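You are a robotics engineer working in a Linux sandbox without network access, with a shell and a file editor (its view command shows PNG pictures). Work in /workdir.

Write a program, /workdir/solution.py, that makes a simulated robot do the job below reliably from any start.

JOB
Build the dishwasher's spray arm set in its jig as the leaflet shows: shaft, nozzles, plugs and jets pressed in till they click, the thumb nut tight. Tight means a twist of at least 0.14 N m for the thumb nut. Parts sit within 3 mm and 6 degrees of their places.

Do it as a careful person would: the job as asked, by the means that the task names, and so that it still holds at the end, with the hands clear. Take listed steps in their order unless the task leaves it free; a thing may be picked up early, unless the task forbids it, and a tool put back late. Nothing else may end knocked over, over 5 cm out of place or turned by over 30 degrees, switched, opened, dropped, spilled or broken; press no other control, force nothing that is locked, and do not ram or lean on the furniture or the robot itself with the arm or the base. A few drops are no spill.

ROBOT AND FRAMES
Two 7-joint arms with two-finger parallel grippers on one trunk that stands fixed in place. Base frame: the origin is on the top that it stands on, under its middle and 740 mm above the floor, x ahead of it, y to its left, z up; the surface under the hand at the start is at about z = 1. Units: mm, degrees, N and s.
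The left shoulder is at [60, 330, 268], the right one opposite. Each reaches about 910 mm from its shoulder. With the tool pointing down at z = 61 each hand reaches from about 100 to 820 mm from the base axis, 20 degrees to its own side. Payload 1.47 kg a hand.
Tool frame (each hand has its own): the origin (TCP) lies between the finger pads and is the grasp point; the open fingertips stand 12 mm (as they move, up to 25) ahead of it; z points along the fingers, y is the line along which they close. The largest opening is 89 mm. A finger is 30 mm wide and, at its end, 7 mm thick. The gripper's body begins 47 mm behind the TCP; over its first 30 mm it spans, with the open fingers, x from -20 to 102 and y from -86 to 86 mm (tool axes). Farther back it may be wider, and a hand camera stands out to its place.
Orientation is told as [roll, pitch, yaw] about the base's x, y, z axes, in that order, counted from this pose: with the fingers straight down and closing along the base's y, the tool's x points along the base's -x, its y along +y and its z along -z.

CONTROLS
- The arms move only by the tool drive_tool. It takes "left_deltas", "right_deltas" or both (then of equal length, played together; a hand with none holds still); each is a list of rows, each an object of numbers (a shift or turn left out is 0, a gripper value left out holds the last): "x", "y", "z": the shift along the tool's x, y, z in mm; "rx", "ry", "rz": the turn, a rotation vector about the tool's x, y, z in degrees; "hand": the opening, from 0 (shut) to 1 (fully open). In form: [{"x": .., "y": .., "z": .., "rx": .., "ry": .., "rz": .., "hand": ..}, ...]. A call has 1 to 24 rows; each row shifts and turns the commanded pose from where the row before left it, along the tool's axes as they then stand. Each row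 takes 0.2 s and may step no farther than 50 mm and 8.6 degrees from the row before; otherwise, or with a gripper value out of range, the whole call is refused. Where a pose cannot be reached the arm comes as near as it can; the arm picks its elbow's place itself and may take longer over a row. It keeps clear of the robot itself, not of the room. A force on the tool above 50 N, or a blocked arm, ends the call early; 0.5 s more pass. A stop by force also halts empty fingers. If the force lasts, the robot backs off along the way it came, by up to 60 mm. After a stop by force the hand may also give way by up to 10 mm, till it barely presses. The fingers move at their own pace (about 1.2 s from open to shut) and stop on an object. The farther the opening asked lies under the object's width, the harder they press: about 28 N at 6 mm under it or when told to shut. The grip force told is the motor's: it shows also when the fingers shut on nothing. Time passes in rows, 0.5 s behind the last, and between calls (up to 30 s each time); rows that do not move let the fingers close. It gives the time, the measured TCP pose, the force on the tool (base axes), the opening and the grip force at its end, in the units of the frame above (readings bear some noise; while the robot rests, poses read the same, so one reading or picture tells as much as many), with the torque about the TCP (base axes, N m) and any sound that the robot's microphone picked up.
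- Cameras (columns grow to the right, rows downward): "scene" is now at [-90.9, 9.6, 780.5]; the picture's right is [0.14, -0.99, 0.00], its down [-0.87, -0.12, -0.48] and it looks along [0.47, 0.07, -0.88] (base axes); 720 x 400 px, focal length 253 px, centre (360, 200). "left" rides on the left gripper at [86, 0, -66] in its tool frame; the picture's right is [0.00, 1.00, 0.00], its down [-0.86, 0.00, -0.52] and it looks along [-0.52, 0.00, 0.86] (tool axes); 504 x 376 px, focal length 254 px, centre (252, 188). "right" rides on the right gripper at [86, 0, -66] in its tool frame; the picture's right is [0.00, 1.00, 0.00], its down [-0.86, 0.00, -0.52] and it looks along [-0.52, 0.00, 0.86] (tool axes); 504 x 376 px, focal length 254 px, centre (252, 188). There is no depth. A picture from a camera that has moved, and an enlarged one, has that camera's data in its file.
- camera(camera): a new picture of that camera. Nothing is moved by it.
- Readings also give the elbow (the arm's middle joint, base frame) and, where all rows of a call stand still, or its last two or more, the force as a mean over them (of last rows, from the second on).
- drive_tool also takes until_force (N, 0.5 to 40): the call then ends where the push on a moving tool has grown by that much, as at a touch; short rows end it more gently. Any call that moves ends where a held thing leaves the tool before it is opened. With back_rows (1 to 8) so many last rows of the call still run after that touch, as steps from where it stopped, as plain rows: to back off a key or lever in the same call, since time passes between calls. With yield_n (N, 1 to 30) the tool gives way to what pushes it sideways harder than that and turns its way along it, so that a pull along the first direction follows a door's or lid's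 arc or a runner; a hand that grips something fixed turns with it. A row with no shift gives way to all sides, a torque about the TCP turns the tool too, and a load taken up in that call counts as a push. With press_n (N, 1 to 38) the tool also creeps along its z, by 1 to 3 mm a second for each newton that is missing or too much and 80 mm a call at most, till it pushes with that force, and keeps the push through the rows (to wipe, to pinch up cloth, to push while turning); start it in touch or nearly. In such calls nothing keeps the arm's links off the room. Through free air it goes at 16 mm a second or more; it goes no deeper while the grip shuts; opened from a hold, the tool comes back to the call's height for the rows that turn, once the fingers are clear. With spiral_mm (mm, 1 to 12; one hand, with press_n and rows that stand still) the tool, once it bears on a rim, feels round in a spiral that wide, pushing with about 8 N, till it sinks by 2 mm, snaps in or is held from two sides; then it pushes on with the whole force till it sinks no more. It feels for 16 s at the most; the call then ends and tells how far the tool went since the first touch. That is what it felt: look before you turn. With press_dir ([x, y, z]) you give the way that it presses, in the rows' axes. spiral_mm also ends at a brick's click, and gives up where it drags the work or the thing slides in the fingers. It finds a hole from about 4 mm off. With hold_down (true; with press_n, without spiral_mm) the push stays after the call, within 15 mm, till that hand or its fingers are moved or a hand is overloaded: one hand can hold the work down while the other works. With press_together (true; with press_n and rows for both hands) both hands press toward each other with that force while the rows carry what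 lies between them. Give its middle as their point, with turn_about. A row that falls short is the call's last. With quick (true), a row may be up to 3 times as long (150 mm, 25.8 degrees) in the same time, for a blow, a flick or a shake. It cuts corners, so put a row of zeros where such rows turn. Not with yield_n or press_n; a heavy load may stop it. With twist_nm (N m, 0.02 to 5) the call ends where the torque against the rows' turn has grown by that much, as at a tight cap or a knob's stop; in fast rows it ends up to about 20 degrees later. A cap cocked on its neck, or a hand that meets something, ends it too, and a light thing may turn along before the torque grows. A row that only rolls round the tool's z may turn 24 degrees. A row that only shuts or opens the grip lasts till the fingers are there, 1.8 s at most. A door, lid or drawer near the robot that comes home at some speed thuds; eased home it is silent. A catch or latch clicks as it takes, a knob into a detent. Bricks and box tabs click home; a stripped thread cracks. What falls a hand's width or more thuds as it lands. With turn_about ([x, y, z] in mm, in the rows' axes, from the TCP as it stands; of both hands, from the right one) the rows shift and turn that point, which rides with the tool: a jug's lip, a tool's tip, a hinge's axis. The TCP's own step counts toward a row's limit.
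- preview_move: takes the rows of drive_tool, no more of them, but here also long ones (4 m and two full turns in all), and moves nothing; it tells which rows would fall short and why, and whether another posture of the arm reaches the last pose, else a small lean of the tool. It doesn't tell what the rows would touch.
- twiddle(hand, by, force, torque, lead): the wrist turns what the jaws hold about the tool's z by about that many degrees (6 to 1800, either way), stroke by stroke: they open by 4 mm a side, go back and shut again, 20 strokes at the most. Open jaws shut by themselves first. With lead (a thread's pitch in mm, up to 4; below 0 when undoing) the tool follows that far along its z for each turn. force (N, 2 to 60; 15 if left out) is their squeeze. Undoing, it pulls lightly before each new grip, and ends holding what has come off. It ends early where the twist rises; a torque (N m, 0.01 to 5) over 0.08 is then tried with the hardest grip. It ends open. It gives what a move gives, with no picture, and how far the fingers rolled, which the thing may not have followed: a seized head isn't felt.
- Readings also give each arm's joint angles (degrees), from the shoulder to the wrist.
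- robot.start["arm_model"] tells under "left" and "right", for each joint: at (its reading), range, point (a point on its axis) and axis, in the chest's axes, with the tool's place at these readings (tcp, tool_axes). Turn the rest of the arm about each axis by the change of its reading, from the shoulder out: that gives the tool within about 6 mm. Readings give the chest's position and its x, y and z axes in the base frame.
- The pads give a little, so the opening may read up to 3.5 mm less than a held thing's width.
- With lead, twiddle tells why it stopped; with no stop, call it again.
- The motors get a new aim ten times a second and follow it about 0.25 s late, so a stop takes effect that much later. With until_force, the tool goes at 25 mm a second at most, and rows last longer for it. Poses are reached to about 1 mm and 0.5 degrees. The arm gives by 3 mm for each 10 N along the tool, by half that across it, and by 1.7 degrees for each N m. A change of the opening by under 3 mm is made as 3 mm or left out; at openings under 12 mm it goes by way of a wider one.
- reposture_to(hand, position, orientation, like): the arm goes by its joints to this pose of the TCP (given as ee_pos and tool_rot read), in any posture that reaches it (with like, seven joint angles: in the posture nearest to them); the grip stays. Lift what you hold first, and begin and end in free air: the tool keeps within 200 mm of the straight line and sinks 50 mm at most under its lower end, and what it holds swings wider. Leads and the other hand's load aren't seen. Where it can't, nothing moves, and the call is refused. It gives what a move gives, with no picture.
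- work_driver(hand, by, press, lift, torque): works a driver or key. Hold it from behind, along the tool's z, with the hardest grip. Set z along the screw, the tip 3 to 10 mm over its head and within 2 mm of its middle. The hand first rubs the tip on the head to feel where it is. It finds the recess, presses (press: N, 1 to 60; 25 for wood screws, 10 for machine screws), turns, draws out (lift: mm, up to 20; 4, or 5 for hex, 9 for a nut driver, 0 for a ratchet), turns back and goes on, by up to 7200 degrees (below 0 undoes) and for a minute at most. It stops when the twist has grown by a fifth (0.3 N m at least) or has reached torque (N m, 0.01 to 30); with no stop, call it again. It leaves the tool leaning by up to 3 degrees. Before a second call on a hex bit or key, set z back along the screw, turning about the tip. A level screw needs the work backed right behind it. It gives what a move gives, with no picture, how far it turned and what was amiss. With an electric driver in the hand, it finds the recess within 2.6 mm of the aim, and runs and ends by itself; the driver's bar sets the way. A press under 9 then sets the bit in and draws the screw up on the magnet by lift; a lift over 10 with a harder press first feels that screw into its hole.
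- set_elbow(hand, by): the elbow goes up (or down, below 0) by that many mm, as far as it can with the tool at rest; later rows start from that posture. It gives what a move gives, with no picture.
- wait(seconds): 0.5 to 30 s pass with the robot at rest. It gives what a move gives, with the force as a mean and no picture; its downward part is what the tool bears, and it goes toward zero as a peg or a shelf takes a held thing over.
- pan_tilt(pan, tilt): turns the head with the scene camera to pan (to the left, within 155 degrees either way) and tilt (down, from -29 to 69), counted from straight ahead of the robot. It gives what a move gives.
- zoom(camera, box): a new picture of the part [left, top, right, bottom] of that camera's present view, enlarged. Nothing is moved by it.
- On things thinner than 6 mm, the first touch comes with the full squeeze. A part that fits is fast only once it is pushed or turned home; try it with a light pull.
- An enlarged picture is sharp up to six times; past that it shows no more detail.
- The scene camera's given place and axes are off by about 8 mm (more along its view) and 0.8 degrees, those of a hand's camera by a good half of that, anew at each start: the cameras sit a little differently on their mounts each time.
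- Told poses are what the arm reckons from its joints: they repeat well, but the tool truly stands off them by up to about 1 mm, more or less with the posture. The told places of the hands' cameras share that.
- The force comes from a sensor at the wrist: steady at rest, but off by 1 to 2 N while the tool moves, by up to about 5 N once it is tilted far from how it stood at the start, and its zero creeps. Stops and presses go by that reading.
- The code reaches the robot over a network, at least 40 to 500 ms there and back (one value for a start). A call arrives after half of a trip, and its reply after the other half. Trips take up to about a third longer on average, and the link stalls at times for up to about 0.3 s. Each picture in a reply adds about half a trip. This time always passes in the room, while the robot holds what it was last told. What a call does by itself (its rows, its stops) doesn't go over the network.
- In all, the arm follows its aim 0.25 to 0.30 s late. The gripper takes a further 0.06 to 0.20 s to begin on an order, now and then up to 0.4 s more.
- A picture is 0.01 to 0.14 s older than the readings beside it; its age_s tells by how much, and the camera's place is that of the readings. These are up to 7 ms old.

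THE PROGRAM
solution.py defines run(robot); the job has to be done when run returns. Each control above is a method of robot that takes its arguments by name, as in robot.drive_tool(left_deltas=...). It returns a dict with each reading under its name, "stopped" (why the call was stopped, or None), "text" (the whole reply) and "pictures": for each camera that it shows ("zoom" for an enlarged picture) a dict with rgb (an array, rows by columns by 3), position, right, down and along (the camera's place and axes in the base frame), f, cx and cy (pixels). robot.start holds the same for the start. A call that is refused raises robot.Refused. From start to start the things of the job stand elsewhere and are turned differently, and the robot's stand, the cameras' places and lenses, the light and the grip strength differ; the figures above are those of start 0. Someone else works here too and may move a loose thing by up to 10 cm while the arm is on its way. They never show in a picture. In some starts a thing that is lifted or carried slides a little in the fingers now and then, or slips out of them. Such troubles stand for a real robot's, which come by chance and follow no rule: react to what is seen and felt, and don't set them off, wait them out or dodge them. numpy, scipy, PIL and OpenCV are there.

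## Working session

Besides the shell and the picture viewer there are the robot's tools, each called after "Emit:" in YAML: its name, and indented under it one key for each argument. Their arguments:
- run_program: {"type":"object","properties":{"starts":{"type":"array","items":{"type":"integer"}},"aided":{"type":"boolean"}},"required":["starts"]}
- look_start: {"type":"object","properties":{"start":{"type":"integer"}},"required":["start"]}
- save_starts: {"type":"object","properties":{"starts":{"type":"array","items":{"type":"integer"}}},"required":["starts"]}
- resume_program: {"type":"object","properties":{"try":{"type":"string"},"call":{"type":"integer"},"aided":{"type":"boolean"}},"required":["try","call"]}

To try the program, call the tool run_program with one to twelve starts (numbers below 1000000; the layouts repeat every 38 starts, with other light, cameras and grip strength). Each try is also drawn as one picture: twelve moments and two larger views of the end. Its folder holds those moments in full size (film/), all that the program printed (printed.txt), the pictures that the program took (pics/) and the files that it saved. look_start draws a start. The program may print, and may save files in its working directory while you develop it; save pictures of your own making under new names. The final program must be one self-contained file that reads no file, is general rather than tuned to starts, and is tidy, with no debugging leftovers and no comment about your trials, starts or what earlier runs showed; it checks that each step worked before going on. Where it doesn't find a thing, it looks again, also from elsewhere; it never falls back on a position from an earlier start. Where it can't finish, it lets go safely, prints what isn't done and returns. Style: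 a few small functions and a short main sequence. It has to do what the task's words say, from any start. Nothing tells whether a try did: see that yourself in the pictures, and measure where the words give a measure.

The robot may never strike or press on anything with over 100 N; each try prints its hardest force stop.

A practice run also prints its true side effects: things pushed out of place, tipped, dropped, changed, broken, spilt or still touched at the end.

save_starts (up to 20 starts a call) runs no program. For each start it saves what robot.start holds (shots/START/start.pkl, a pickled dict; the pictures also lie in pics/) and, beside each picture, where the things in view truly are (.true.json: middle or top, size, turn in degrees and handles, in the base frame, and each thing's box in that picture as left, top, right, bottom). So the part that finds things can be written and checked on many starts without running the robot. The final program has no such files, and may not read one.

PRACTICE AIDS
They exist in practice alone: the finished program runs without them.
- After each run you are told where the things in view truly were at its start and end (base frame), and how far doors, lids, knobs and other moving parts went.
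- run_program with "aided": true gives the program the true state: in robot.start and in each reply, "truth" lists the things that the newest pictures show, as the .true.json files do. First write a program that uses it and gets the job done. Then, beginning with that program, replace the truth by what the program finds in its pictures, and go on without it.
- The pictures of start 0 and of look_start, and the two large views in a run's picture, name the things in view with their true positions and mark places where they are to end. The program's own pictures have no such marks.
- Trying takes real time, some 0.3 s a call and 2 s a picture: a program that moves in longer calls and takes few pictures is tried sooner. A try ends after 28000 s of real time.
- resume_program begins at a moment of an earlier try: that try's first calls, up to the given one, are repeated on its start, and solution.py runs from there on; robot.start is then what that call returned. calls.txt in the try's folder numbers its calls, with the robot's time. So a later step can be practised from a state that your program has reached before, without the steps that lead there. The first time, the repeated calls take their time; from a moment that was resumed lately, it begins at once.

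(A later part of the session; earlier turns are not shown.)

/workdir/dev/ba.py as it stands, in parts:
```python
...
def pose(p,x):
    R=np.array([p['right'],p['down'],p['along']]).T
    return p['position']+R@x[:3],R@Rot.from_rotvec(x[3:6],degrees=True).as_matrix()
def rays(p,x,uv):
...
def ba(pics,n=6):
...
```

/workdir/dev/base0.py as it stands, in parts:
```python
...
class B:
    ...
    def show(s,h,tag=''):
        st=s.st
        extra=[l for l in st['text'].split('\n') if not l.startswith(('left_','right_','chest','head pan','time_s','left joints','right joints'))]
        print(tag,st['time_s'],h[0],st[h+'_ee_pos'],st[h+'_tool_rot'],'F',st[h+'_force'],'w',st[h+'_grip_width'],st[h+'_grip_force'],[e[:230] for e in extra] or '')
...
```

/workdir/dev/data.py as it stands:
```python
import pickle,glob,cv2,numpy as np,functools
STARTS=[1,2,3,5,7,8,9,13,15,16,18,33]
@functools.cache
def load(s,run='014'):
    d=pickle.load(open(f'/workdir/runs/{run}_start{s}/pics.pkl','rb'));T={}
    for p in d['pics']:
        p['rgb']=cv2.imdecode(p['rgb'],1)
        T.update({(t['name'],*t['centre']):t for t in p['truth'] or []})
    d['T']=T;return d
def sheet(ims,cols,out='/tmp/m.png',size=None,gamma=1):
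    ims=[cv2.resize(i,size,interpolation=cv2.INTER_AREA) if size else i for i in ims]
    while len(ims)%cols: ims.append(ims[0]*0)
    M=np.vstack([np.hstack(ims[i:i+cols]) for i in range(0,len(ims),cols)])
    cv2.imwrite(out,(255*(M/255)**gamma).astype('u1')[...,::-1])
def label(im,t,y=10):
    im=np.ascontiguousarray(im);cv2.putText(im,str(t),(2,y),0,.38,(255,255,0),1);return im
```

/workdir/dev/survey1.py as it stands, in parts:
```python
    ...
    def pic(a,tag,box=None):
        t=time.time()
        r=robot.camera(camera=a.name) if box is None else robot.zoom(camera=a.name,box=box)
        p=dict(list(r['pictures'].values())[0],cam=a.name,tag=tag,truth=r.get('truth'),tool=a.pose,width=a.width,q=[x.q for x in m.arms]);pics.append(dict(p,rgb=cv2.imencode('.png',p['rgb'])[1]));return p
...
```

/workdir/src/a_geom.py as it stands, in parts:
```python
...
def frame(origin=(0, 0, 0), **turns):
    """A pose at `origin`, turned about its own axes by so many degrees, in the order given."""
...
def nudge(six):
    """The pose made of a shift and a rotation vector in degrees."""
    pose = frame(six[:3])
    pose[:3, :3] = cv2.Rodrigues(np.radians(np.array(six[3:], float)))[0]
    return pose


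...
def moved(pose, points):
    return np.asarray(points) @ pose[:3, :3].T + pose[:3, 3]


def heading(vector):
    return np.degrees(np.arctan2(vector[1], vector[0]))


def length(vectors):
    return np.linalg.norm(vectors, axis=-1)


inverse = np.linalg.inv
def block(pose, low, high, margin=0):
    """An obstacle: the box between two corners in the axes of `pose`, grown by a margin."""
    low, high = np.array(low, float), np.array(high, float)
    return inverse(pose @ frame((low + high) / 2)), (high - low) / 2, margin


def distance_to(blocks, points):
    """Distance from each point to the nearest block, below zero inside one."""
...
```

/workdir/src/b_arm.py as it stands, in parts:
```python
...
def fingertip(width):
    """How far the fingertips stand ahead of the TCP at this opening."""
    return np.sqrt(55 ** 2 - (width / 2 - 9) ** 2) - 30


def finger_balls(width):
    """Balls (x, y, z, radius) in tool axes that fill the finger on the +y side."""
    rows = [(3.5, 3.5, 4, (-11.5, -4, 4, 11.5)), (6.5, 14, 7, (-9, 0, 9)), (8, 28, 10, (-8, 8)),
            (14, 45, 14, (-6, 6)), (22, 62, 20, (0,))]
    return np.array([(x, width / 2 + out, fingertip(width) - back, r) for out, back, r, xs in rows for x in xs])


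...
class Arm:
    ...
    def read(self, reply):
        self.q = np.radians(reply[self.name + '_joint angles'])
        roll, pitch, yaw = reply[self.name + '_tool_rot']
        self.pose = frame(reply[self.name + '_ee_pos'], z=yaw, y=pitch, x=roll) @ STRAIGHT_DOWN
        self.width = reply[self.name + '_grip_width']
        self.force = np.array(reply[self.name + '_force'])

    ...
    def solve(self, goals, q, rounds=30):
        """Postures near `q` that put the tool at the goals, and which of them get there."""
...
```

View /tmp/m.png

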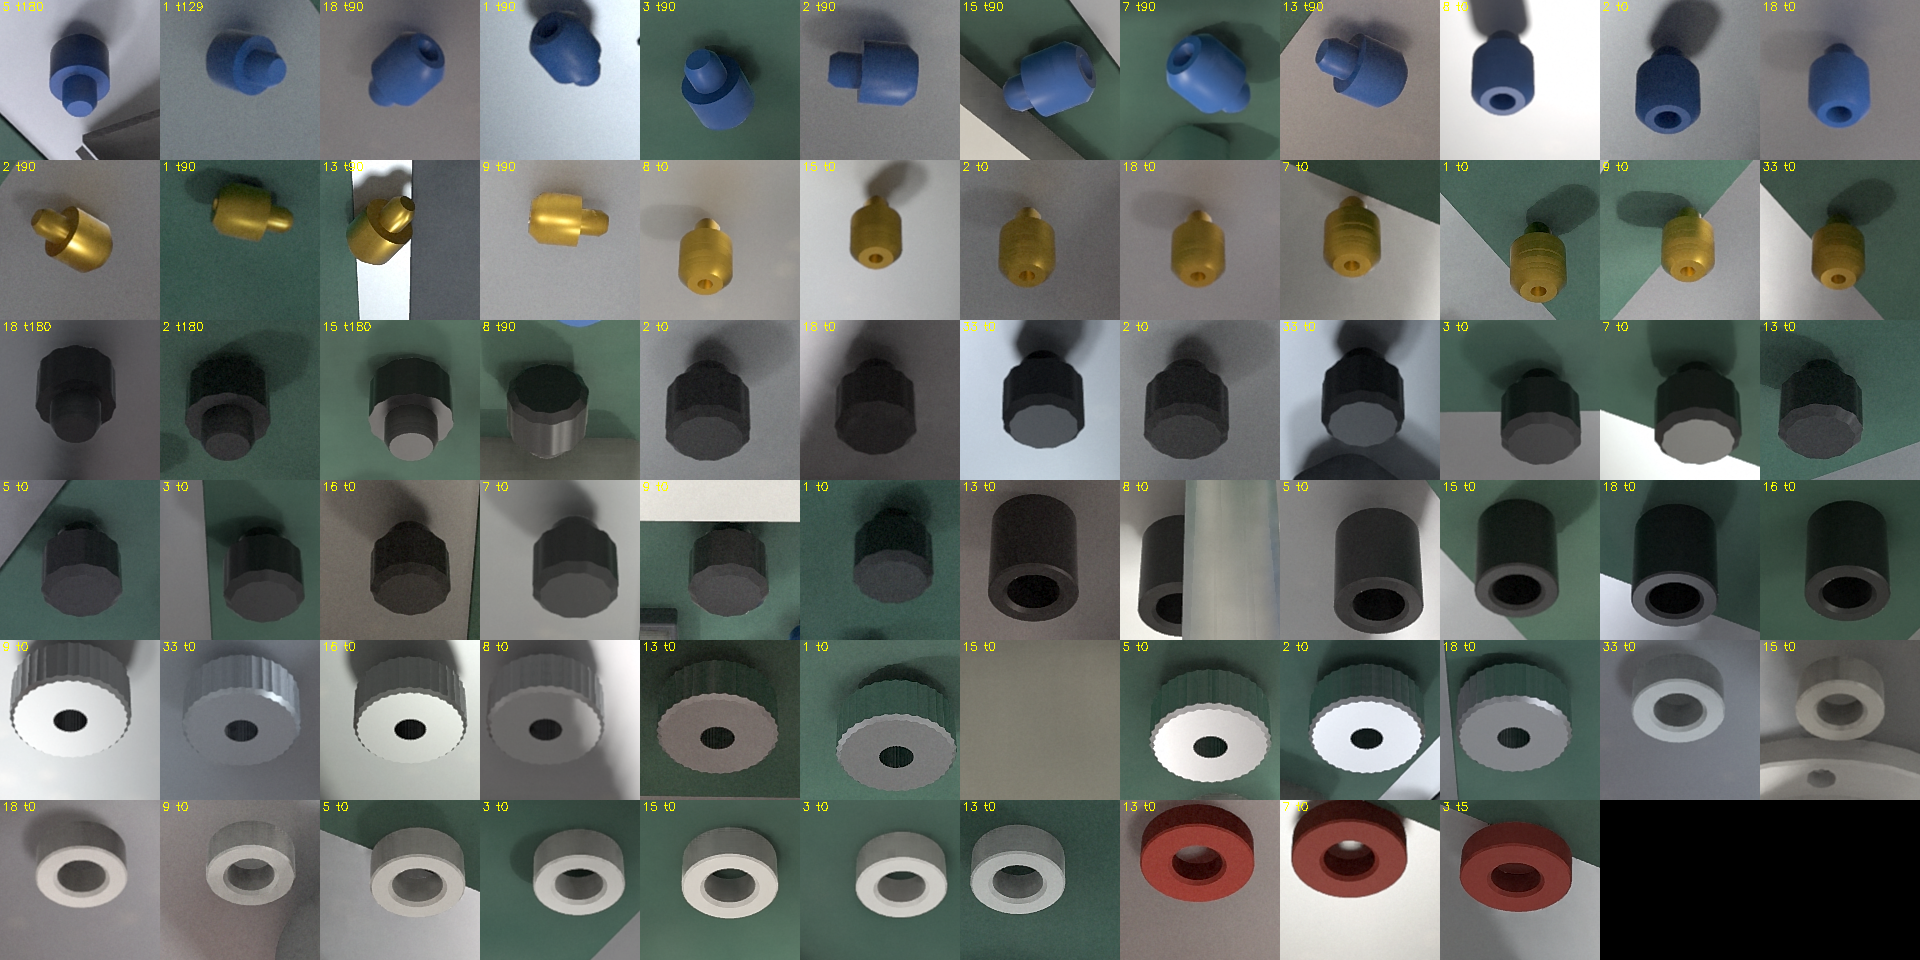

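```bash
cd /workdir && cat > src/d_shapes.py <<'E'
# ---------------------------------------------------------------- shapes

def line_edges(corners, spacing):
    """Points along a line of corners, each with its direction."""
    rows = []
    for a, b in itertools.pairwise(np.array(corners, float)):
        count = max(1, round(length(b - a) / spacing))
        rows += [(*a + (b - a) * (i + 0.5) / count, *(b - a) / length(b - a)) for i in range(count)]
    return np.array(rows)


def circle_edges(radius, z, x=0, y=0, spacing=1.5):
    angles = np.linspace(0, 2 * np.pi, round(2 * np.pi * radius / spacing), endpoint=False)
    return np.array([(x + radius * c, y + radius * s, z, -s, c, 0) for c, s in zip(np.cos(angles), np.sin(angles))])


def rectangle_edges(x, y, z, spacing):
    return line_edges([(x, y, z), (-x, y, z), (-x, -y, z), (x, -y, z), (x, y, z)], spacing)


class Shape:
    """The edges by which a thing is known in a picture.

    `side` and `bore` are the (radius, height) corners of a turned part; `boxes` hide what is behind them.
    """

    def __init__(self, edges=(), side=(), bore=(), boxes=()):
        self.side, self.bore = np.reshape(side, (-1, 2)), np.reshape(bore, (-1, 2))
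        self.edges = np.vstack([*edges, *(circle_edges(*corner) for corner in (*side, *bore))])
        self.boxes = [block(np.eye(4), *corners) for corners in boxes]
        self.height = self.edges[:, 2].max()

    def inside(self, points):
        inside = distance_to(self.boxes, points) < -0.1
        if len(self.side):
            radius, z = length(points[..., :2]), points[..., 2]
            outer = np.interp(z, self.side[:, 1], self.side[:, 0], 0, 0)
            inner = np.interp(z, self.bore[:, 1], self.bore[:, 0], -1, -1) if len(self.bore) else -1
            inside |= (inner + 0.05 < radius) & (radius < outer - 0.05)
        return inside

    def seen_from(self, eye):
        """The edges and outlines in view from a point in the thing's own axes."""
        edges = [self.edges]
        for (r0, z0), (r1, z1) in itertools.pairwise(self.side):
            if z1 - z0 > 1.5:
                cosine = (r0 + (r1 - r0) * (eye[2] - z0) / (z1 - z0)) / (length(eye[:2]) + 1e-6)
                for angle in np.arctan2(eye[1], eye[0]) + np.arccos(cosine) * np.array((1, -1)) if abs(cosine) < 1 else ():
                    c, s = np.cos(angle), np.sin(angle)
                    edges.append(line_edges([(r0 * c, r0 * s, z0), (r1 * c, r1 * s, z1)], 1 + self.height / 80))
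        edges = np.vstack(edges)
        rays = (eye - edges[:, :3]) / length(eye - edges[:, :3])[:, None]
        steps = np.linspace(0.7, np.sqrt(1.5 * self.height), 24)[:, None, None] ** 2
        return edges[~self.inside(edges[:, :3] + steps * rays).any(0)]


def finger_shape(width):
    """The borders of both pads against the background, in tool axes."""
    tip, edges = fingertip(width), []
    for y in (-width / 2, width / 2):
        edges += [line_edges([(-15, y, tip - 34), (-15, y, tip - 5)], 1), line_edges([(-10, y, tip), (10, y, tip)], 1)]
    return Shape(edges)


E
cat > src/e_vision.py <<'E'
# ---------------------------------------------------------------- seeing

MOUNT = frame((86.4, 0, -66.4), z=90, x=-31.1)
WIDE = np.array([504, 376])


def sample(image, pixels):
    flat = pixels.reshape(-1, pixels.shape[-2], 2).astype(np.float32)
    return cv2.remap(image, flat, None, cv2.INTER_LINEAR).reshape(pixels.shape[:-1] + image.shape[2:])


class Picture:
    """A hand camera's picture with the camera's pose."""

    def __init__(self, arm, data):
        told = frame(data['position'])
        told[:3, :3] = np.transpose([data['right'], data['down'], data['along']])
        self.tool, self.pose = told @ inverse(MOUNT), told @ arm.camera_error
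        self.eye, self.to_camera = self.pose[:3, 3], inverse(self.pose)
        self.f, self.centre = data['f'], np.array([data['cx'], data['cy']]) - 0.5
        self.rgb = np.asarray(data['rgb'], np.uint8)
        self.tone = np.log(self.rgb + np.float32(30))
        self.clear = np.ones(self.rgb.shape[:2], np.float32)
        balls = finger_balls(arm.width)
        for side, (a, b) in itertools.product((-1, 1), ((0, 9), (7, 12))):
            corners = balls[a:b, None, :3] + balls[a:b, None, 3:] * list(itertools.product((-1, 1), repeat=3))
            self.cover(self.clear, moved(self.tool, corners.reshape(-1, 3) * (1, side, 1)))
        self.slopes, self.grain = slopes(self.tone, 1.0 if self.f > 400 else 0.6)

    def project(self, points):
        local = moved(self.to_camera, points)
        return local[..., :2] / np.maximum(local[..., 2:], 5) * self.f + self.centre

    def scale(self, points):
        """Pixels to a millimetre at these points."""
        return self.f / np.maximum(moved(self.to_camera, points)[..., 2], 5)

    def ground(self, pixels, z):
        """The points at height z that the pixels show."""
        flat = (pixels - self.centre) / self.f
        rays = flat @ self.pose[:3, :2].T + self.pose[:3, 2]
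        return self.eye + rays * (z - self.eye[2]) / np.minimum(rays[..., 2:], -1e-3)

    def cover(self, mask, points):
        cv2.fillConvexPoly(mask, cv2.convexHull(self.project(points).round().astype(np.int32)), 0)

    def outline(self, shape, pose):
        """A posed shape's edges in view: their own points, their pixels and the normals there."""
        edges = shape.seen_from(moved(inverse(pose), self.eye))
        pixels = self.project(moved(pose, edges[:, :3]))
        along = self.project(moved(pose, edges[:, :3] + 0.1 * edges[:, 3:])) - pixels
        return edges[:, :3], pixels, along[:, ::-1] * (1, -1) / (length(along)[:, None] + 1e-9)

    def edges_near(self, shape, pose, reach):
        """For each point of the outline in the clear, the likeliest edge within `reach` mm and its strength."""
        points, pixels, normals = self.outline(shape, pose)
        keep = sample(self.clear, pixels) > 0.99
        if not keep.any():
            return points[keep], pixels[keep], normals[keep], np.zeros(0)
        points, pixels, normals = points[keep], pixels[keep], normals[keep]
        stride = np.maximum(reach * self.scale(moved(pose, points)), 2.5)[:, None] * normals / 15
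        steps = np.arange(-15, 16)[:, None]
        slope = sample(self.slopes, pixels + steps[..., None] * stride)
        across = (slope[..., :2] * doubled(normals)).sum(-1)
        strength, power = across / (slope[..., 2] + self.grain), np.sqrt(np.abs(across + slope[..., 2]))
        peak = (power > np.roll(power, 1, 0)) & (power >= np.roll(power, -1, 0)) & (np.abs(steps) < 15)
        merit = peak * np.maximum(strength, 0) * power ** 0.3 * np.exp(-(steps / 14) ** 2)
        found = pixels + steps[merit.argmax(0)] * stride
        low, top, high = np.sqrt(sample(self.slopes, found + np.array([-1, 0, 1])[:, None, None] * normals)[..., 2])
        found += np.clip((high - low) / np.maximum(2 * (2 * top - low - high), 1e-6), -0.5, 0.5)[:, None] * normals
        return points, found, normals, (strength * (merit > 0))[merit.argmax(0), np.arange(len(points))]


def doubled(normals):
    """Directions with their angle doubled, so that opposite ones are alike."""
    return np.stack([normals[:, 0] ** 2 - normals[:, 1] ** 2, 2 * normals[:, 0] * normals[:, 1]], -1)


def slopes(tone, blur):
    """Per pixel the gradient's doubled direction and its power, and the power that mere grain has."""
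    smooth = cv2.GaussianBlur(tone, (0, 0), blur)
    x, y = cv2.Scharr(smooth, -1, 1, 0) / 32, cv2.Scharr(smooth, -1, 0, 1) / 32
    xx, yy, xy = (x * x).sum(2), (y * y).sum(2), (x * y).sum(2)
    return np.dstack([xx - yy, 2 * xy, xx + yy]), 6 * np.percentile(xx + yy, 40) + 5e-5


def fit(shape, pose, pictures, slack, reach, axes=None):
    """Fits a shape to the edges in the pictures; gives its pose and the share of its outline that was found.

    `slack` tells how freely it may shift along and turn about `axes`: unless given, the base's at its middle.
    """
    axes = frame(moved(pose, (0, 0, shape.height / 2))) if axes is None else axes
    local, change = inverse(axes) @ pose, np.zeros(6)

    def posed(change):
        return axes @ nudge(change * slack) @ local

    def misses(change):
        pose = posed(change)
        return np.concatenate([((picture.project(moved(pose, points)) - pixels) * normals).sum(1)
                               for picture, (points, pixels, normals, _) in zip(pictures, found)])

    for span in np.geomspace(reach, 0.5, 3 + int(reach) // 2):
        found = [picture.edges_near(shape, posed(change), span) for picture in pictures]
        strength = np.concatenate([each[3] for each in found])
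        if len(strength) < 15:
            return pose, 0
        scale = np.concatenate([picture.scale(moved(pose, each[0])) for picture, each in zip(pictures, found)])
        jacobian = np.transpose([(misses(change + 0.01 * unit) - misses(change)) / 0.01 for unit in np.eye(6)])
        for tolerance in (span, span / 2, span / 3, span / 3):
            miss = misses(change)
            weighted = jacobian.T * strength / (1 + (miss / np.maximum(tolerance * scale, 0.5)) ** 2) / 4
            change -= np.linalg.solve(weighted @ jacobian + np.eye(6), weighted @ miss + change)
    return posed(change), np.mean(strength * np.exp(-(misses(change) / np.maximum(0.45 * scale, 1)) ** 2))


E
cat > dev/vis.py <<'E'
import sys,types,glob
sys.path.insert(0,'/workdir/dev')
from data import *
for f in sorted(glob.glob('/workdir/src/*.py')): exec(compile(open(f).read(),f,'exec'))
np.set_printoptions(suppress=True,precision=2,linewidth=200)
def P(p,err=np.eye(4)): return Picture(types.SimpleNamespace(camera_error=err,width=p['width'],load=np.zeros((0,4))),p)
def draw(pic,items,k=2,crop=None,gamma=.7):
    im=cv2.resize((255*(pic.rgb/255)**gamma).astype('u1'),None,fx=k,fy=k,interpolation=cv2.INTER_CUBIC)
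    for it,col in zip(items,itertools.cycle([(255,0,0),(0,255,255),(255,255,0)])):
        for u,v in pic.outline(*it)[1]:
            if abs(u)<2000 and abs(v)<2000: cv2.circle(im,(int(((u+.5)*k-.5)*16),int(((v+.5)*k-.5)*16)),10,col,-1,cv2.LINE_AA,4)
    if crop is not None:
        u,v=(pic.project(crop[0])+.5)*k;im=cv2.getRectSubPix(im,(crop[1],crop[1]),(float(round(u)),float(round(v))))
    return im
E
cat > /tmp/t4.py <<'E'
import sys;sys.path.insert(0,'dev')
from vis import *
import ba,io,contextlib
R={}
for s in STARTS:
    d=load(s)
    for h in('left','right'):
        ps=[p for p in d['pics'] if p['cam']==h and p['f']<300]
        with contextlib.redirect_stdout(io.StringIO()): x=ba.ba(ps)
        R[s,h]=x
pickle.dump(R,open('dev/ba.pkl','wb'))
E
time python /tmp/t4.py
cat > /tmp/t5.py <<'E'
import sys;sys.path.insert(0,'dev')
from vis import *
R=pickle.load(open('dev/ba.pkl','rb'));ims=[];A=[]
for (s,h),x in R.items():
    ps=[P(p,nudge(x)) for p in load(s)['pics'] if p['cam']==h and p['f']<300]
    F=finger_shape(88.8);o=[]
    for p in ps[:6]:
        T,sc=fit(F,p.tool,[p],(3,3,3,.01,.01,.5),3,p.tool);T=inverse(p.tool)@T;o.append([*T[:3,3],heading(T[:3,0]),sc])
    print(s,h,x,np.median(o,0),np.std(o,0));A.append(np.median(o,0))
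    if len(ims)<4: ims.append(draw(p,[(F,p.tool)],3)[660:1100,280:1230])
print(np.median(A,0),np.std(A,0));sheet(ims,2)
E
python /tmp/t5.py
```

```text
1 left [-0.2   3.97 -7.84 -0.06 -0.26  0.46] [ 0.  0.  0. -0.  0.] [0. 0. 0. 0. 0.]
1 right [-3.88 -3.35  4.15 -0.   -0.02 -0.18] [0. 0. 0. 0. 0.] [0. 0. 0. 0. 0.]
2 left [ 3.57  1.22  7.15  0.3  -0.36  0.5 ] [-0.  0.  0. -0.  0.] [0. 0. 0. 0. 0.]
2 right [-0.9   1.91 -2.78  0.01 -0.14  0.36] [0. 0. 0. 0. 0.] [0. 0. 0. 0. 0.]
3 left [ 0.09 -0.84 -4.36 -0.73 -0.26  0.37] [-0.  0. -0. -0.  0.] [0. 0. 0. 0. 0.]
3 right [ 0.62 -0.26  0.06  0.17  0.17  0.4 ] [0. 0. 0. 0. 0.] [0. 0. 0. 0. 0.]
5 left [ 0.68 -0.43 -7.71 -0.4  -0.2   0.38] [-0. -0. -0. -0.  0.] [0. 0. 0. 0. 0.]
5 right [-3.42 -0.26  1.98  0.09 -0.3  -0.13] [0. 0. 0. 0. 0.] [0. 0. 0. 0. 0.]
7 left [-4.13 -1.93 11.46 -0.4   0.16 -0.04] [ 0. -0. -0. -0.  0.] [0. 0. 0. 0. 0.]
7 right [ 1.78 -0.69  9.62 -0.64  0.4   0.04] [ 0.  0.  0. -0.  0.] [0. 0. 0. 0. 0.]
8 left [ 1.89 -7.74  0.32 -0.83  0.16 -0.31] [-0.  0.  0. -0.  0.] [0. 0. 0. 0. 0.]
8 right [ 2.33  1.88  2.55 -0.19  0.39 -0.14] [0. 0. 0. 0. 0.] [0. 0. 0. 0. 0.]
9 left [-2.85  1.36 -7.42  0.04  0.09 -0.28] [0. 0. 0. 0. 0.] [0. 0. 0. 0. 0.]
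9 right [ 1.57  6.09  6.6   0.33  0.05 -0.32] [-0.  0.  0.  0.  0.] [0. 0. 0. 0. 0.]
13 left [ 0.64 -0.27  5.96 -0.26  0.08 -0.78] [-0.  0.  0. -0.  0.] [0. 0. 0. 0. 0.]
13 right [ 4.68 -0.28  3.54 -0.23  0.04 -0.08] [ 0. -0.  0. -0.  0.] [0. 0. 0. 0. 0.]
15 left [-2.48  0.5   6.37  0.41  0.01 -0.06] [-0.  0.  0. -0.  0.] [0. 0. 0. 0. 0.]
15 right [ -0.79   4.54 -10.77   0.17   0.17  -0.11] [ 0.  0.  0. -0.  0.] [0. 0. 0. 0. 0.]
16 left [-4.75  1.16 -7.77  0.37  0.31  0.63] [0. 0. 0. 0. 0.] [0. 0. 0. 0. 0.]
16 right [-1.39  3.44 -6.85  0.31 -0.24  0.3 ] [0. 0. 0. 0. 0.] [0. 0. 0. 0. 0.]
18 left [ 1.03  0.   -2.92 -0.   -0.01  0.08] [ 0.  0. -0. -0.  0.] [0. 0. 0. 0. 0.]
18 right [ 2.81  0.63 -3.14 -0.3  -0.31 -0.14] [-0.  0.  0. -0.  0.] [0. 0. 0. 0. 0.]
33 left [-1.02  2.57  1.64  0.16  0.18 -0.18] [0. 0. 0. 0. 0.] [0. 0. 0. 0. 0.]
33 right [-0.12 -0.8  -6.07 -0.25  0.27  0.15] [ 0. -0.  0. -0.  0.] [0. 0. 0. 0. 0.]
[ 0.  0.  0. -0.  0.] [0. 0. 0. 0. 0.]
real	0m58.645s
user	1m4.121s
sys	0m3.827s
```

View /tmp/m.png

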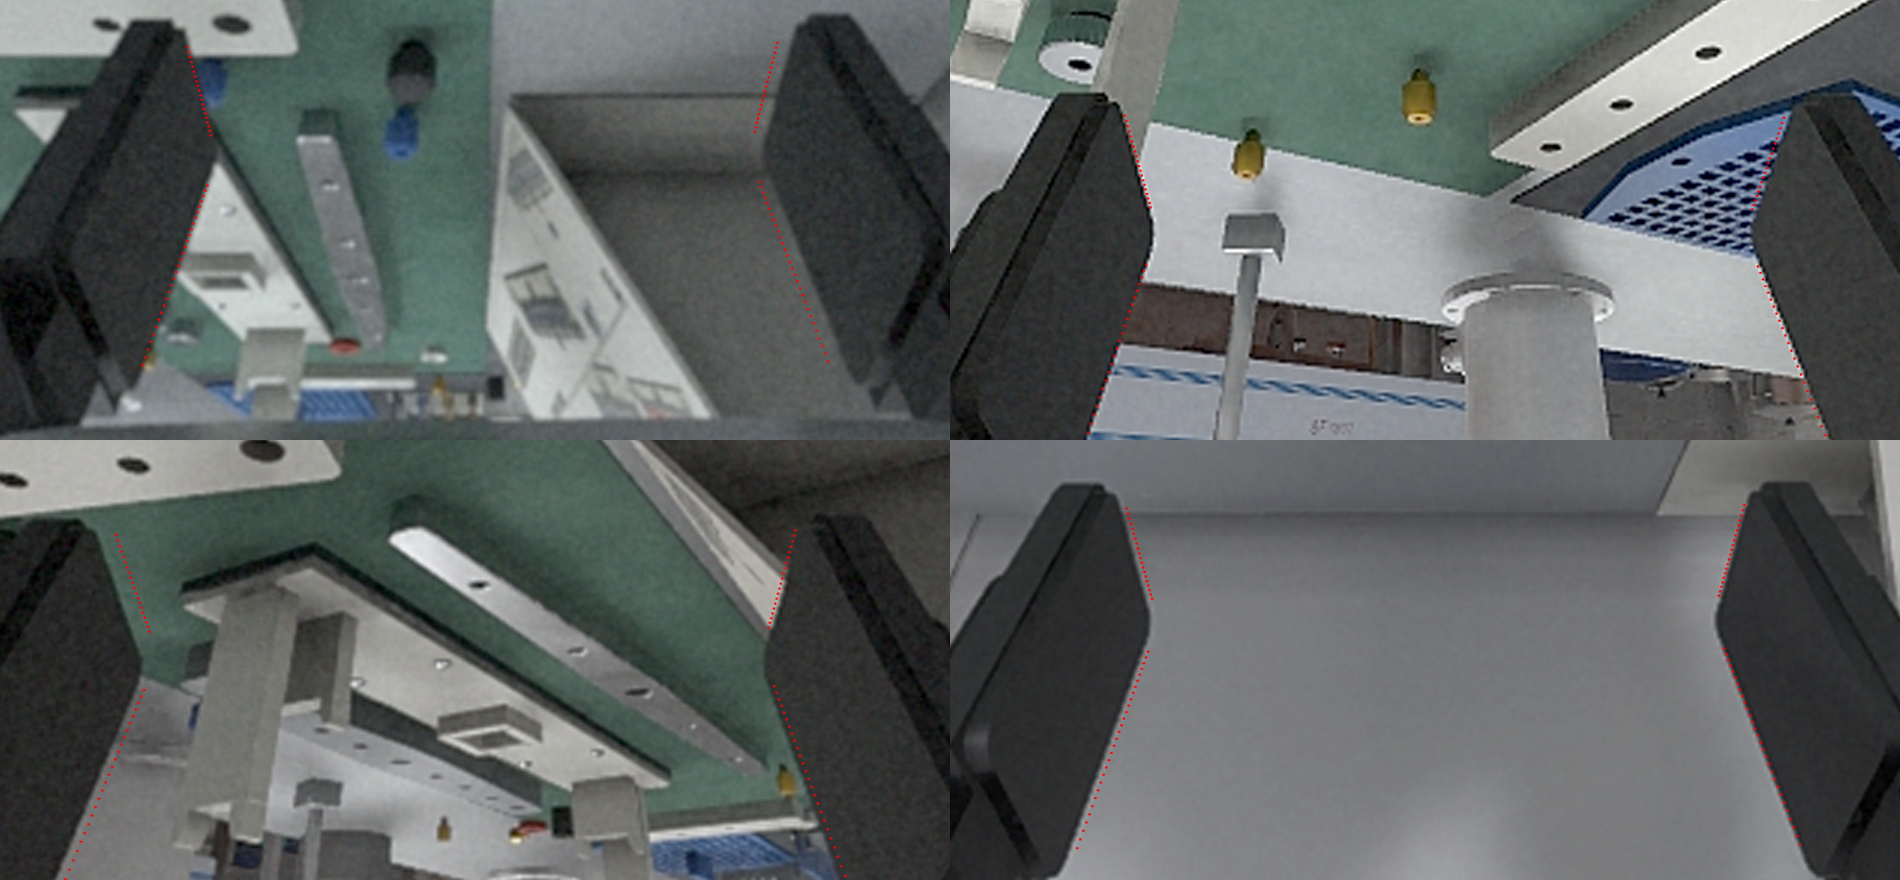

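```bash
cd /workdir && cat >> src/e_vision.py <<'E'
def match(picture, guesses, span):
    """Slides each guess (shape, pose, ...) by up to `span` mm over the table to where its edges agree best.

    Gives (agreement, shape, pose, ...) for each, best first.
    """
    centre = np.median([moved(pose, shape.middle) for shape, pose, *_ in guesses], 0)
    cell, templates = max(0.6, 1 / picture.scale(centre), span / 250), []
    for shape, pose, *_ in guesses:
        _, pixels, normals = picture.outline(shape, pose)
        spots = picture.ground(pixels, centre[2])[:, :2]
        along = picture.ground(pixels + normals[:, ::-1] * (0.1, -0.1), centre[2])[:, :2] - spots
        cells = ((spots - centre[:2]) / cell).round().astype(int)
        keep = length(cells) * cell < shape.extent
        templates.append((cells[keep], -doubled(along / (length(along)[:, None] + 1e-9))[keep]))
    half, slide = max(np.abs(cells).max(initial=1) for cells, _ in templates), int(span / cell)
    grid = np.mgrid[-half - slide:half + slide + 1, -half - slide:half + slide + 1, :1][..., 0].transpose(1, 2, 0)
    pixels = picture.project(centre + cell * grid)
    tone = cv2.GaussianBlur(picture.tone, (0, 0), 0.4 * cell * picture.scale(centre))
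    slope, grain = slopes(sample(tone, pixels), 0.7)
    clear = cv2.erode(sample(picture.clear, pixels), np.ones((5, 5)))
    field, results = slope[..., :2] * (clear / (slope[..., 2] + 3 * grain))[..., None], []
    for (shape, pose, *rest), (cells, directions) in zip(guesses, templates):
        template = np.zeros((2 * half + 1, 2 * half + 1, 2), np.float32)
        np.add.at(template, tuple(cells.T + half), directions / (len(cells) + 30))
        _, agreement, _, (y, x) = cv2.minMaxLoc(cv2.matchTemplate(field, template, cv2.TM_CCORR))
        results.append((agreement, shape, frame(((x - slide) * cell, (y - slide) * cell, 0)) @ pose, *rest))
    return sorted(results, key=lambda result: -result[0])


def calibrate(arm, shots):
    """Finds how the camera really sits on the hand, from the open fingers in several of its pictures."""
    arm.camera_error = np.eye(4)
    picture = Picture(arm, dict(shots[0], rgb=np.mean([shot['rgb'] for shot in shots], 0)))
    picture.clear[:] = 1
    pads, axes = finger_shape(arm.width), picture.tool @ frame((0, 0, fingertip(arm.width)))
    axes[:3, :3] = picture.pose[:3, :3]
    guesses = [(pads, frame(axes[:3, 2] * depth) @ picture.tool) for depth in range(-20, 21, 2)]
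    fits = [fit(pads, guess[2], [picture], (9, 9, 9, 0, 0, 0.4), 2, axes) for guess in match(picture, guesses, 25)[:6]]
    seen, support = max(fits, key=lambda result: result[1])
    arm.camera_error = picture.to_camera @ picture.tool @ inverse(seen) @ picture.pose
    return support


E
python - <<'E'
s=open('/workdir/src/d_shapes.py').read()
s=s.replace("def __init__(self, edges=(), side=(), bore=(), boxes=()):","def __init__(self, edges=(), side=(), bore=(), boxes=(), middle=None):")
s=s.replace("        self.height = self.edges[:, 2].max()\n","""        self.height = self.edges[:, 2].max()
        self.middle = (0, 0, (self.edges[:, 2].min() + self.height) / 2 if middle is None else middle)
        self.extent = 60 if len(side) else 300
""")
open('/workdir/src/d_shapes.py','w').write(s)
s=open('/workdir/src/e_vision.py').read()
s=s.replace("frame(moved(pose, (0, 0, shape.height / 2)))","frame(moved(pose, shape.middle))")
open('/workdir/src/e_vision.py','w').write(s)
E
cat > /tmp/t5.py <<'E'
import sys;sys.path.insert(0,'dev')
from vis import *
R=pickle.load(open('dev/ba.pkl','rb'));A=[];C={}
tip=moved(inverse(MOUNT),(0,0,15))
for (s,h),x in R.items():
    st=pickle.load(open(f'shots/{s}/start.pkl','rb'))
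    ps=[st['pictures'][h]]+[p for p in load(s)['pics'] if p['cam']==h and p['f']<300]
    a=types.SimpleNamespace(width=88.8);o=[]
    for n in (1,2,5,99):
        sc=calibrate(a,ps[:n]);o.append((*moved(MOUNT@nudge(x)@inverse(a.camera_error),tip)-(0,0,15),sc))
    o=np.array(o);C[s,h]=a.camera_error
    print(s,h[0],length(o[:3,:3]-o[3,:3]),o[:,3],o[3,:3],round(heading(a.camera_error[:3,0])-x[5],2));A.append(o[3])
print(np.median(A,0),np.std(A,0));pickle.dump(C,open('dev/cal.pkl','wb'))
E
python /tmp/t5.py
```

```text
1 l [ 3.66 26.41 26.87] [0.25 0.32 0.32 0.34] [18.61 -9.18  3.12] -0.44
1 r [ 5.19 30.76 14.1 ] [0.32 0.36 0.37 0.33] [14.36 13.72 23.52] 0.17
2 l [17.91  7.47  8.31] [0.39 0.35 0.39 0.51] [21.75 -9.41 -1.92] -0.46
2 r [23.39 26.99 35.02] [0.46 0.49 0.37 0.36] [18.02  7.32  6.45] -0.36
3 l [34.68 26.83 31.19] [0.33 0.42 0.46 0.34] [14.43 23.39  5.17] -0.35
3 r [ 3.64 27.75 28.79] [0.34 0.27 0.38 0.36] [  9.09 -17.33   7.41] -0.37
5 l [2.15 1.21 0.71] [0.44 0.46 0.47 0.47] [20.9  -8.14  1.46] -0.36
5 r [19.4  31.94 33.04] [0.34 0.3  0.39 0.45] [19.12 -8.77  2.72] 0.1
7 l [ 7.02  9.54 26.02] [0.49 0.25 0.37 0.4 ] [ 13.33 -14.29  13.66] 0.03
7 r [32.47  1.16  0.53] [0.41 0.37 0.4  0.35] [  8.54 -18.68  14.  ] 0.02
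8 l [5.46 6.95 9.42] [0.32 0.39 0.45 0.47] [ 23.29 -10.38   9.11] 0.24
8 r [37.28 35.04 33.59] [0.23 0.32 0.36 0.47] [21.83 -8.96  1.34] 0.15
9 l [22.54  3.36  3.5 ] [0.46 0.46 0.46 0.48] [18.27  6.1  -0.58] 0.28
9 r [11.73  9.21 11.03] [0.31 0.33 0.32 0.34] [ 14.13 -16.94   5.18] 0.31
13 l [ 4.34  6.03 32.54] [0.3  0.37 0.4  0.39] [ 11.6  -16.8   10.76] 0.77
13 r [34.67 25.61 28.16] [0.46 0.24 0.42 0.35] [ 7.6  15.34 15.54] 0.07
15 l [12.07  9.41 31.58] [0.36 0.35 0.32 0.47] [ 12.53 -10.68  19.24] 0.03
15 r [37.64 35.11  2.75] [0.37 0.35 0.44 0.36] [ 18.06 -17.65   0.91] 0.11
16 l [45.93 42.94 45.64] [0.4  0.46 0.37 0.44] [ 32.93 -15.78 -26.12] -0.64
16 r [10.35 33.68 20.38] [0.45 0.33 0.36 0.33] [ 16.59 -11.66   9.87] -0.33
18 l [9.52 7.75 9.86] [0.46 0.4  0.26 0.35] [ 14.48 -12.05   5.15] -0.06
18 r [ 9.36 11.94 28.99] [0.31 0.3  0.39 0.37] [16.89 10.52  7.45] 0.14
33 l [12.31 42.68 26.15] [0.69 0.29 0.33 0.29] [ 15.84 -19.27  -6.2 ] 0.16
33 r [44.82 46.11 13.81] [0.25 0.15 0.33 0.31] [ 15.56 -18.68  -1.1 ] -0.15
[ 16.21 -10.53   5.18   0.36] [ 5.31 12.24  9.49  0.06]
```

```bash
cd /workdir && python - <<'E'
s=open('/workdir/src/e_vision.py').read()
s=s.replace("""    grid = np.mgrid[-half - slide:half + slide + 1, -half - slide:half + slide + 1, :1][..., 0].transpose(1, 2, 0)
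    pixels = picture.project(centre + cell * grid)
""","""    steps = cell * np.arange(-half - slide, half + slide + 1)
    pixels = picture.project(centre + np.stack(np.meshgrid(steps, steps, 0), -1)[:, :, 0])
""").replace("tuple(cells.T + half)","tuple(cells.T[::-1] + half)").replace("(y, x) = cv2.minMax","(x, y) = cv2.minMax")
open('/workdir/src/e_vision.py','w').write(s)
E
python /tmp/t5.py
```

```text
1 l [0.13 0.08 0.06] [0.93 0.97 0.98 0.98] [ 2.32  1.25 -1.84] -0.15
1 r [0.03 0.03 0.03] [0.91 0.97 0.97 0.98] [ 0.23  0.21 -0.81] 0.08
2 l [0.13 0.   0.07] [0.92 0.97 0.98 0.98] [ 0.53 -0.8  -2.5 ] -0.24
2 r [0.09 0.05 0.02] [0.98 0.97 0.98 0.98] [ 0.81 -0.31 -1.16] -0.26
3 l [0.05 0.02 0.01] [0.95 0.95 0.97 0.97] [-1.93  5.04 -1.67] -0.13
3 r [0.05 0.03 0.03] [0.96 0.97 0.97 0.98] [ 1.04 -0.39 -2.87] -0.12
5 l [0.15 0.07 0.03] [0.9  0.95 0.97 0.98] [ 0.79  0.04 -1.5 ] -0.12
5 r [0.08 0.05 0.04] [0.96 0.97 0.98 0.98] [ 0.36  0.42 -3.21] -0.09
7 l [0.1  0.09 0.01] [0.93 0.96 0.99 0.99] [ 2.1   0.03 -0.08] 0.1
7 r [0.11 0.1  0.03] [0.96 0.97 0.97 0.98] [ 1.15  0.01 -1.32] 0.14
8 l [0.06 0.02 0.01] [0.91 0.96 0.98 0.98] [ 1.96 -1.98  3.13] -0.05
8 r [0.08 0.12 0.02] [0.97 0.97 0.98 0.99] [ 1.13 -0.05 -1.21] 0.1
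9 l [0.09 0.09 0.05] [0.97 0.97 0.98 0.98] [ 0.73 -0.84 -1.2 ] -0.02
9 r [0.03 0.04 0.02] [0.96 0.98 0.98 0.99] [ 1.1  -1.02 -2.7 ] 0.06
13 l [0.07 0.04 0.01] [0.95 0.97 0.98 0.98] [ 1.92  0.28 -0.89] 0.38
13 r [0.06 0.03 0.03] [0.9  0.93 0.97 0.98] [ 0.13  0.16 -0.9 ] 0.02
15 l [0.08 0.09 0.03] [0.96 0.98 0.98 0.99] [ 0.85  0.04 -1.08] 0.05
15 r [0.08 0.04 0.07] [0.92 0.95 0.98 0.99] [ 0.87 -0.42 -2.78] 0.08
16 l [0.11 0.05 0.04] [0.93 0.94 0.96 0.97] [ 0.73 -1.29 -0.63] -0.2
16 r [0.12 0.09 0.04] [0.98 0.97 0.98 0.98] [ 0.93 -0.39 -0.94] -0.27
18 l [0.09 0.13 0.08] [0.94 0.97 0.98 0.99] [ 0.54  0.39 -1.85] -0.01
18 r [0.13 0.04 0.05] [0.96 0.97 0.98 0.98] [ 0.64  0.1  -1.22] -0.09
33 l [0.11 0.09 0.05] [0.93 0.98 0.99 0.99] [ 0.92 -0.   -1.45] 0.14
33 r [0.14 0.1  0.07] [0.96 0.97 0.98 0.98] [ 0.75  0.11 -1.13] -0.03
[ 0.83  0.02 -1.22  0.98] [0.8  1.22 1.21 0.01]
```

```bash
cd /workdir && python - <<'E'
s=open('/workdir/src/e_vision.py').read()
s=s.replace("""        self.rgb = np.asarray(data['rgb'], np.uint8)
        self.tone = np.log(self.rgb + np.float32(30))
""","""        self.rgb = np.asarray(data['rgb'], np.float32)
""").replace("self.tone","self.rgb").replace("picture.tone","picture.rgb").replace("tone","rgb")
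s=s.replace("""    x, y = cv2.Scharr(smooth, -1, 1, 0) / 32, cv2.Scharr(smooth, -1, 0, 1) / 32
""","""    light = 32 * (cv2.GaussianBlur(rgb, (0, 0), 6 * blur) + 30)
    x, y = cv2.Scharr(smooth, -1, 1, 0) / light, cv2.Scharr(smooth, -1, 0, 1) / light
""").replace("(9, 9, 9, 0, 0, 0.4)","(9, 9, 9, 0, 0, 1.5)")
open('/workdir/src/e_vision.py','w').write(s)
s=open('/workdir/src/d_shapes.py').read()
s=s.replace("for y in (-width / 2, width / 2):","for y in (-width / 2 - 0.35, width / 2 + 0.35):")
open('/workdir/src/d_shapes.py','w').write(s)
E
python /tmp/t5.py | tail -1
cat > /tmp/t6.py <<'E'
import sys;sys.path.insert(0,'dev')
from vis import *
C=pickle.load(open('dev/cal.pkl','rb'))
S={'wash nozzle':Shape(side=[(3.6,0),(4.8,2.5),(4.8,8),(8,8),(8,19),(6,22)],bore=[(3,21.9),(3,22)]),
'rinse jet':Shape(side=[(2.6,0),(3.8,2.5),(3.8,8),(7,8),(7,18.5),(4.5,21)],bore=[(2,20.9),(2,21)]),
'flush plug':Shape(side=[(5.6,0),(6.8,2.5),(6.8,8),(10.6,8),(10.6,21),(9.7,22)]),
'spacer sleeve':Shape(side=[(11,0),(11,24)],bore=[(6.4,0),(6.4,23),(7.4,24)]),
'bearing bush':Shape(side=[(12,0),(12,10)],bore=[(6.4,0),(6.4,9),(7.4,10)]),
'seal ring':Shape(side=[(14.3,0),(14.3,8)],bore=[(6.4,0),(6.4,7),(7.4,8)]),
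'thumb nut':Shape(side=[(10.5,0),(10.5,4),(15,4),(15,16),(14.3,17)],bore=[(4.2,0),(4.2,17)])}
ims=[]
for name,sh in S.items():
    r,z,a=np.meshgrid(np.arange(0,16.01,.2),np.arange(25,-1.01,-.2),np.linspace(0,2*np.pi,48,endpoint=False))
    pts=np.stack([r*np.cos(a),r*np.sin(a),z],-1);tan=np.stack([-np.sin(a),np.cos(a),0*a],-1);acc=0;n=0;sup=[];err=[]
    for s in STARTS:
        d=load(s)
        for p in d['pics']:
            if len(p['tag'])==3 and p['tag'][1][0]==name and n<40:
                t=d['T'][p['tag'][1]]
                if t['tilt'] not in (0,180,90) or (name in('wash nozzle','rinse jet') and t['tilt']==0 and s!=1): continue
                pic=P(p,C[s,p['cam']]);c=t['centre'][:2];z0=t['foot_top_z'][0]
                G=[(sh,frame((*c,z0+(sh.side[:,0].max() if t['tilt']==90 else sh.height/2)),z=y,y=t['tilt'])@frame((0,0,-sh.height/2))) for y in (range(0,360,10) if t['tilt']==90 else [0])]
                T,sc=max((fit(sh,g[2],[pic],(3,3,0,0,0,10),1.5) for g in match(pic,G,8)[:3]),key=lambda x:x[1]);sup.append(sc)
                if sc<.4: continue
                err.append(moved(T,sh.middle)[:2]-c)
                px=pic.project(moved(T,pts));al=pic.project(moved(T,pts+.1*tan))-px;al/=length(al)[...,None]
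                sl=sample(pic.slopes,px);ac=-(sl[...,:2]*doubled(al.reshape(-1,2)).reshape(al.shape)).sum(-1)
                acc=acc+(ac/np.sqrt(sl[...,2]+pic.grain)).mean(-1);n+=1
    print(name,n,np.percentile(sup,[0,10,50]),np.std(err,0))
    pk=np.argwhere((acc==ndimage.maximum_filter(acc,5))&(acc>.3*acc.max()));print([(round(.2*float(j),1),round(25-.2*float(i),1),round(float(acc[i,j]/acc.max()),2)) for i,j in pk])
    im=cv2.resize(np.dstack([np.clip(acc/acc.max(),0,1)**.8*255]*3).astype('u1'),None,fx=3.3,fy=3.3)
    for rr,zz in [*sh.side,*sh.bore]: cv2.circle(im,(int((rr*5+.5)*3.3),int(((25-zz)*5+.5)*3.3)),1,(255,0,0),-1)
    ims.append(im)
sheet(ims,7)
E
time python /tmp/t6.py
```

```text
[-0.03  0.01 -0.55  0.98] [0.81 1.23 1.2  0.  ]
wash nozzle 24 [0.52 0.53 0.62] [1.49 1.27]
[(3.2, 22.2, 1.0), (5.6, 22.2, 0.97), (8.0, 19.4, 0.58), (8.0, 8.0, 0.91), (4.6, 1.6, 0.34), (3.2, -0.2, 0.76)]
rinse jet 16 [0.44 0.52 0.65] [1.06 0.68]
[(2.8, 22.2, 0.43), (1.8, 21.0, 1.0), (4.6, 21.0, 0.94), (6.2, 19.4, 0.41), (7.0, 18.2, 0.45), (7.0, 8.0, 0.8), (2.2, 0.0, 0.56), (0.0, -1.0, 0.31)]
flush plug 25 [0.1  0.33 0.4 ] [1.49 1.05]
[(8.6, 23.4, 0.54), (10.2, 21.0, 1.0), (10.2, 8.8, 0.6)]
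spacer sleeve 22 [0.16 0.6  0.68] [1.04 0.88]
[(7.4, 24.0, 0.67), (11.0, 23.4, 0.67), (6.4, 23.0, 1.0), (2.4, 16.0, 0.3), (10.8, 0.4, 0.39)]
bearing bush 40 [0.1  0.67 0.73] [1.08 1.04]
[(9.8, 12.6, 0.3), (7.2, 10.2, 0.53), (12.0, 9.6, 0.86), (6.4, 9.0, 1.0)]
seal ring 20 [0.62 0.69 0.75] [1.05 0.86]
[(7.2, 8.2, 0.59), (14.4, 7.4, 0.88), (6.4, 7.0, 1.0), (14.4, 1.0, 0.55)]
thumb nut 19 [0.07 0.41 0.48] [0.97 1.19]
[(4.2, 17.0, 1.0), (13.8, 16.8, 0.4), (14.8, 16.0, 0.4)]
real	0m26.370s
user	0m25.754s
sys	0m1.097s
```

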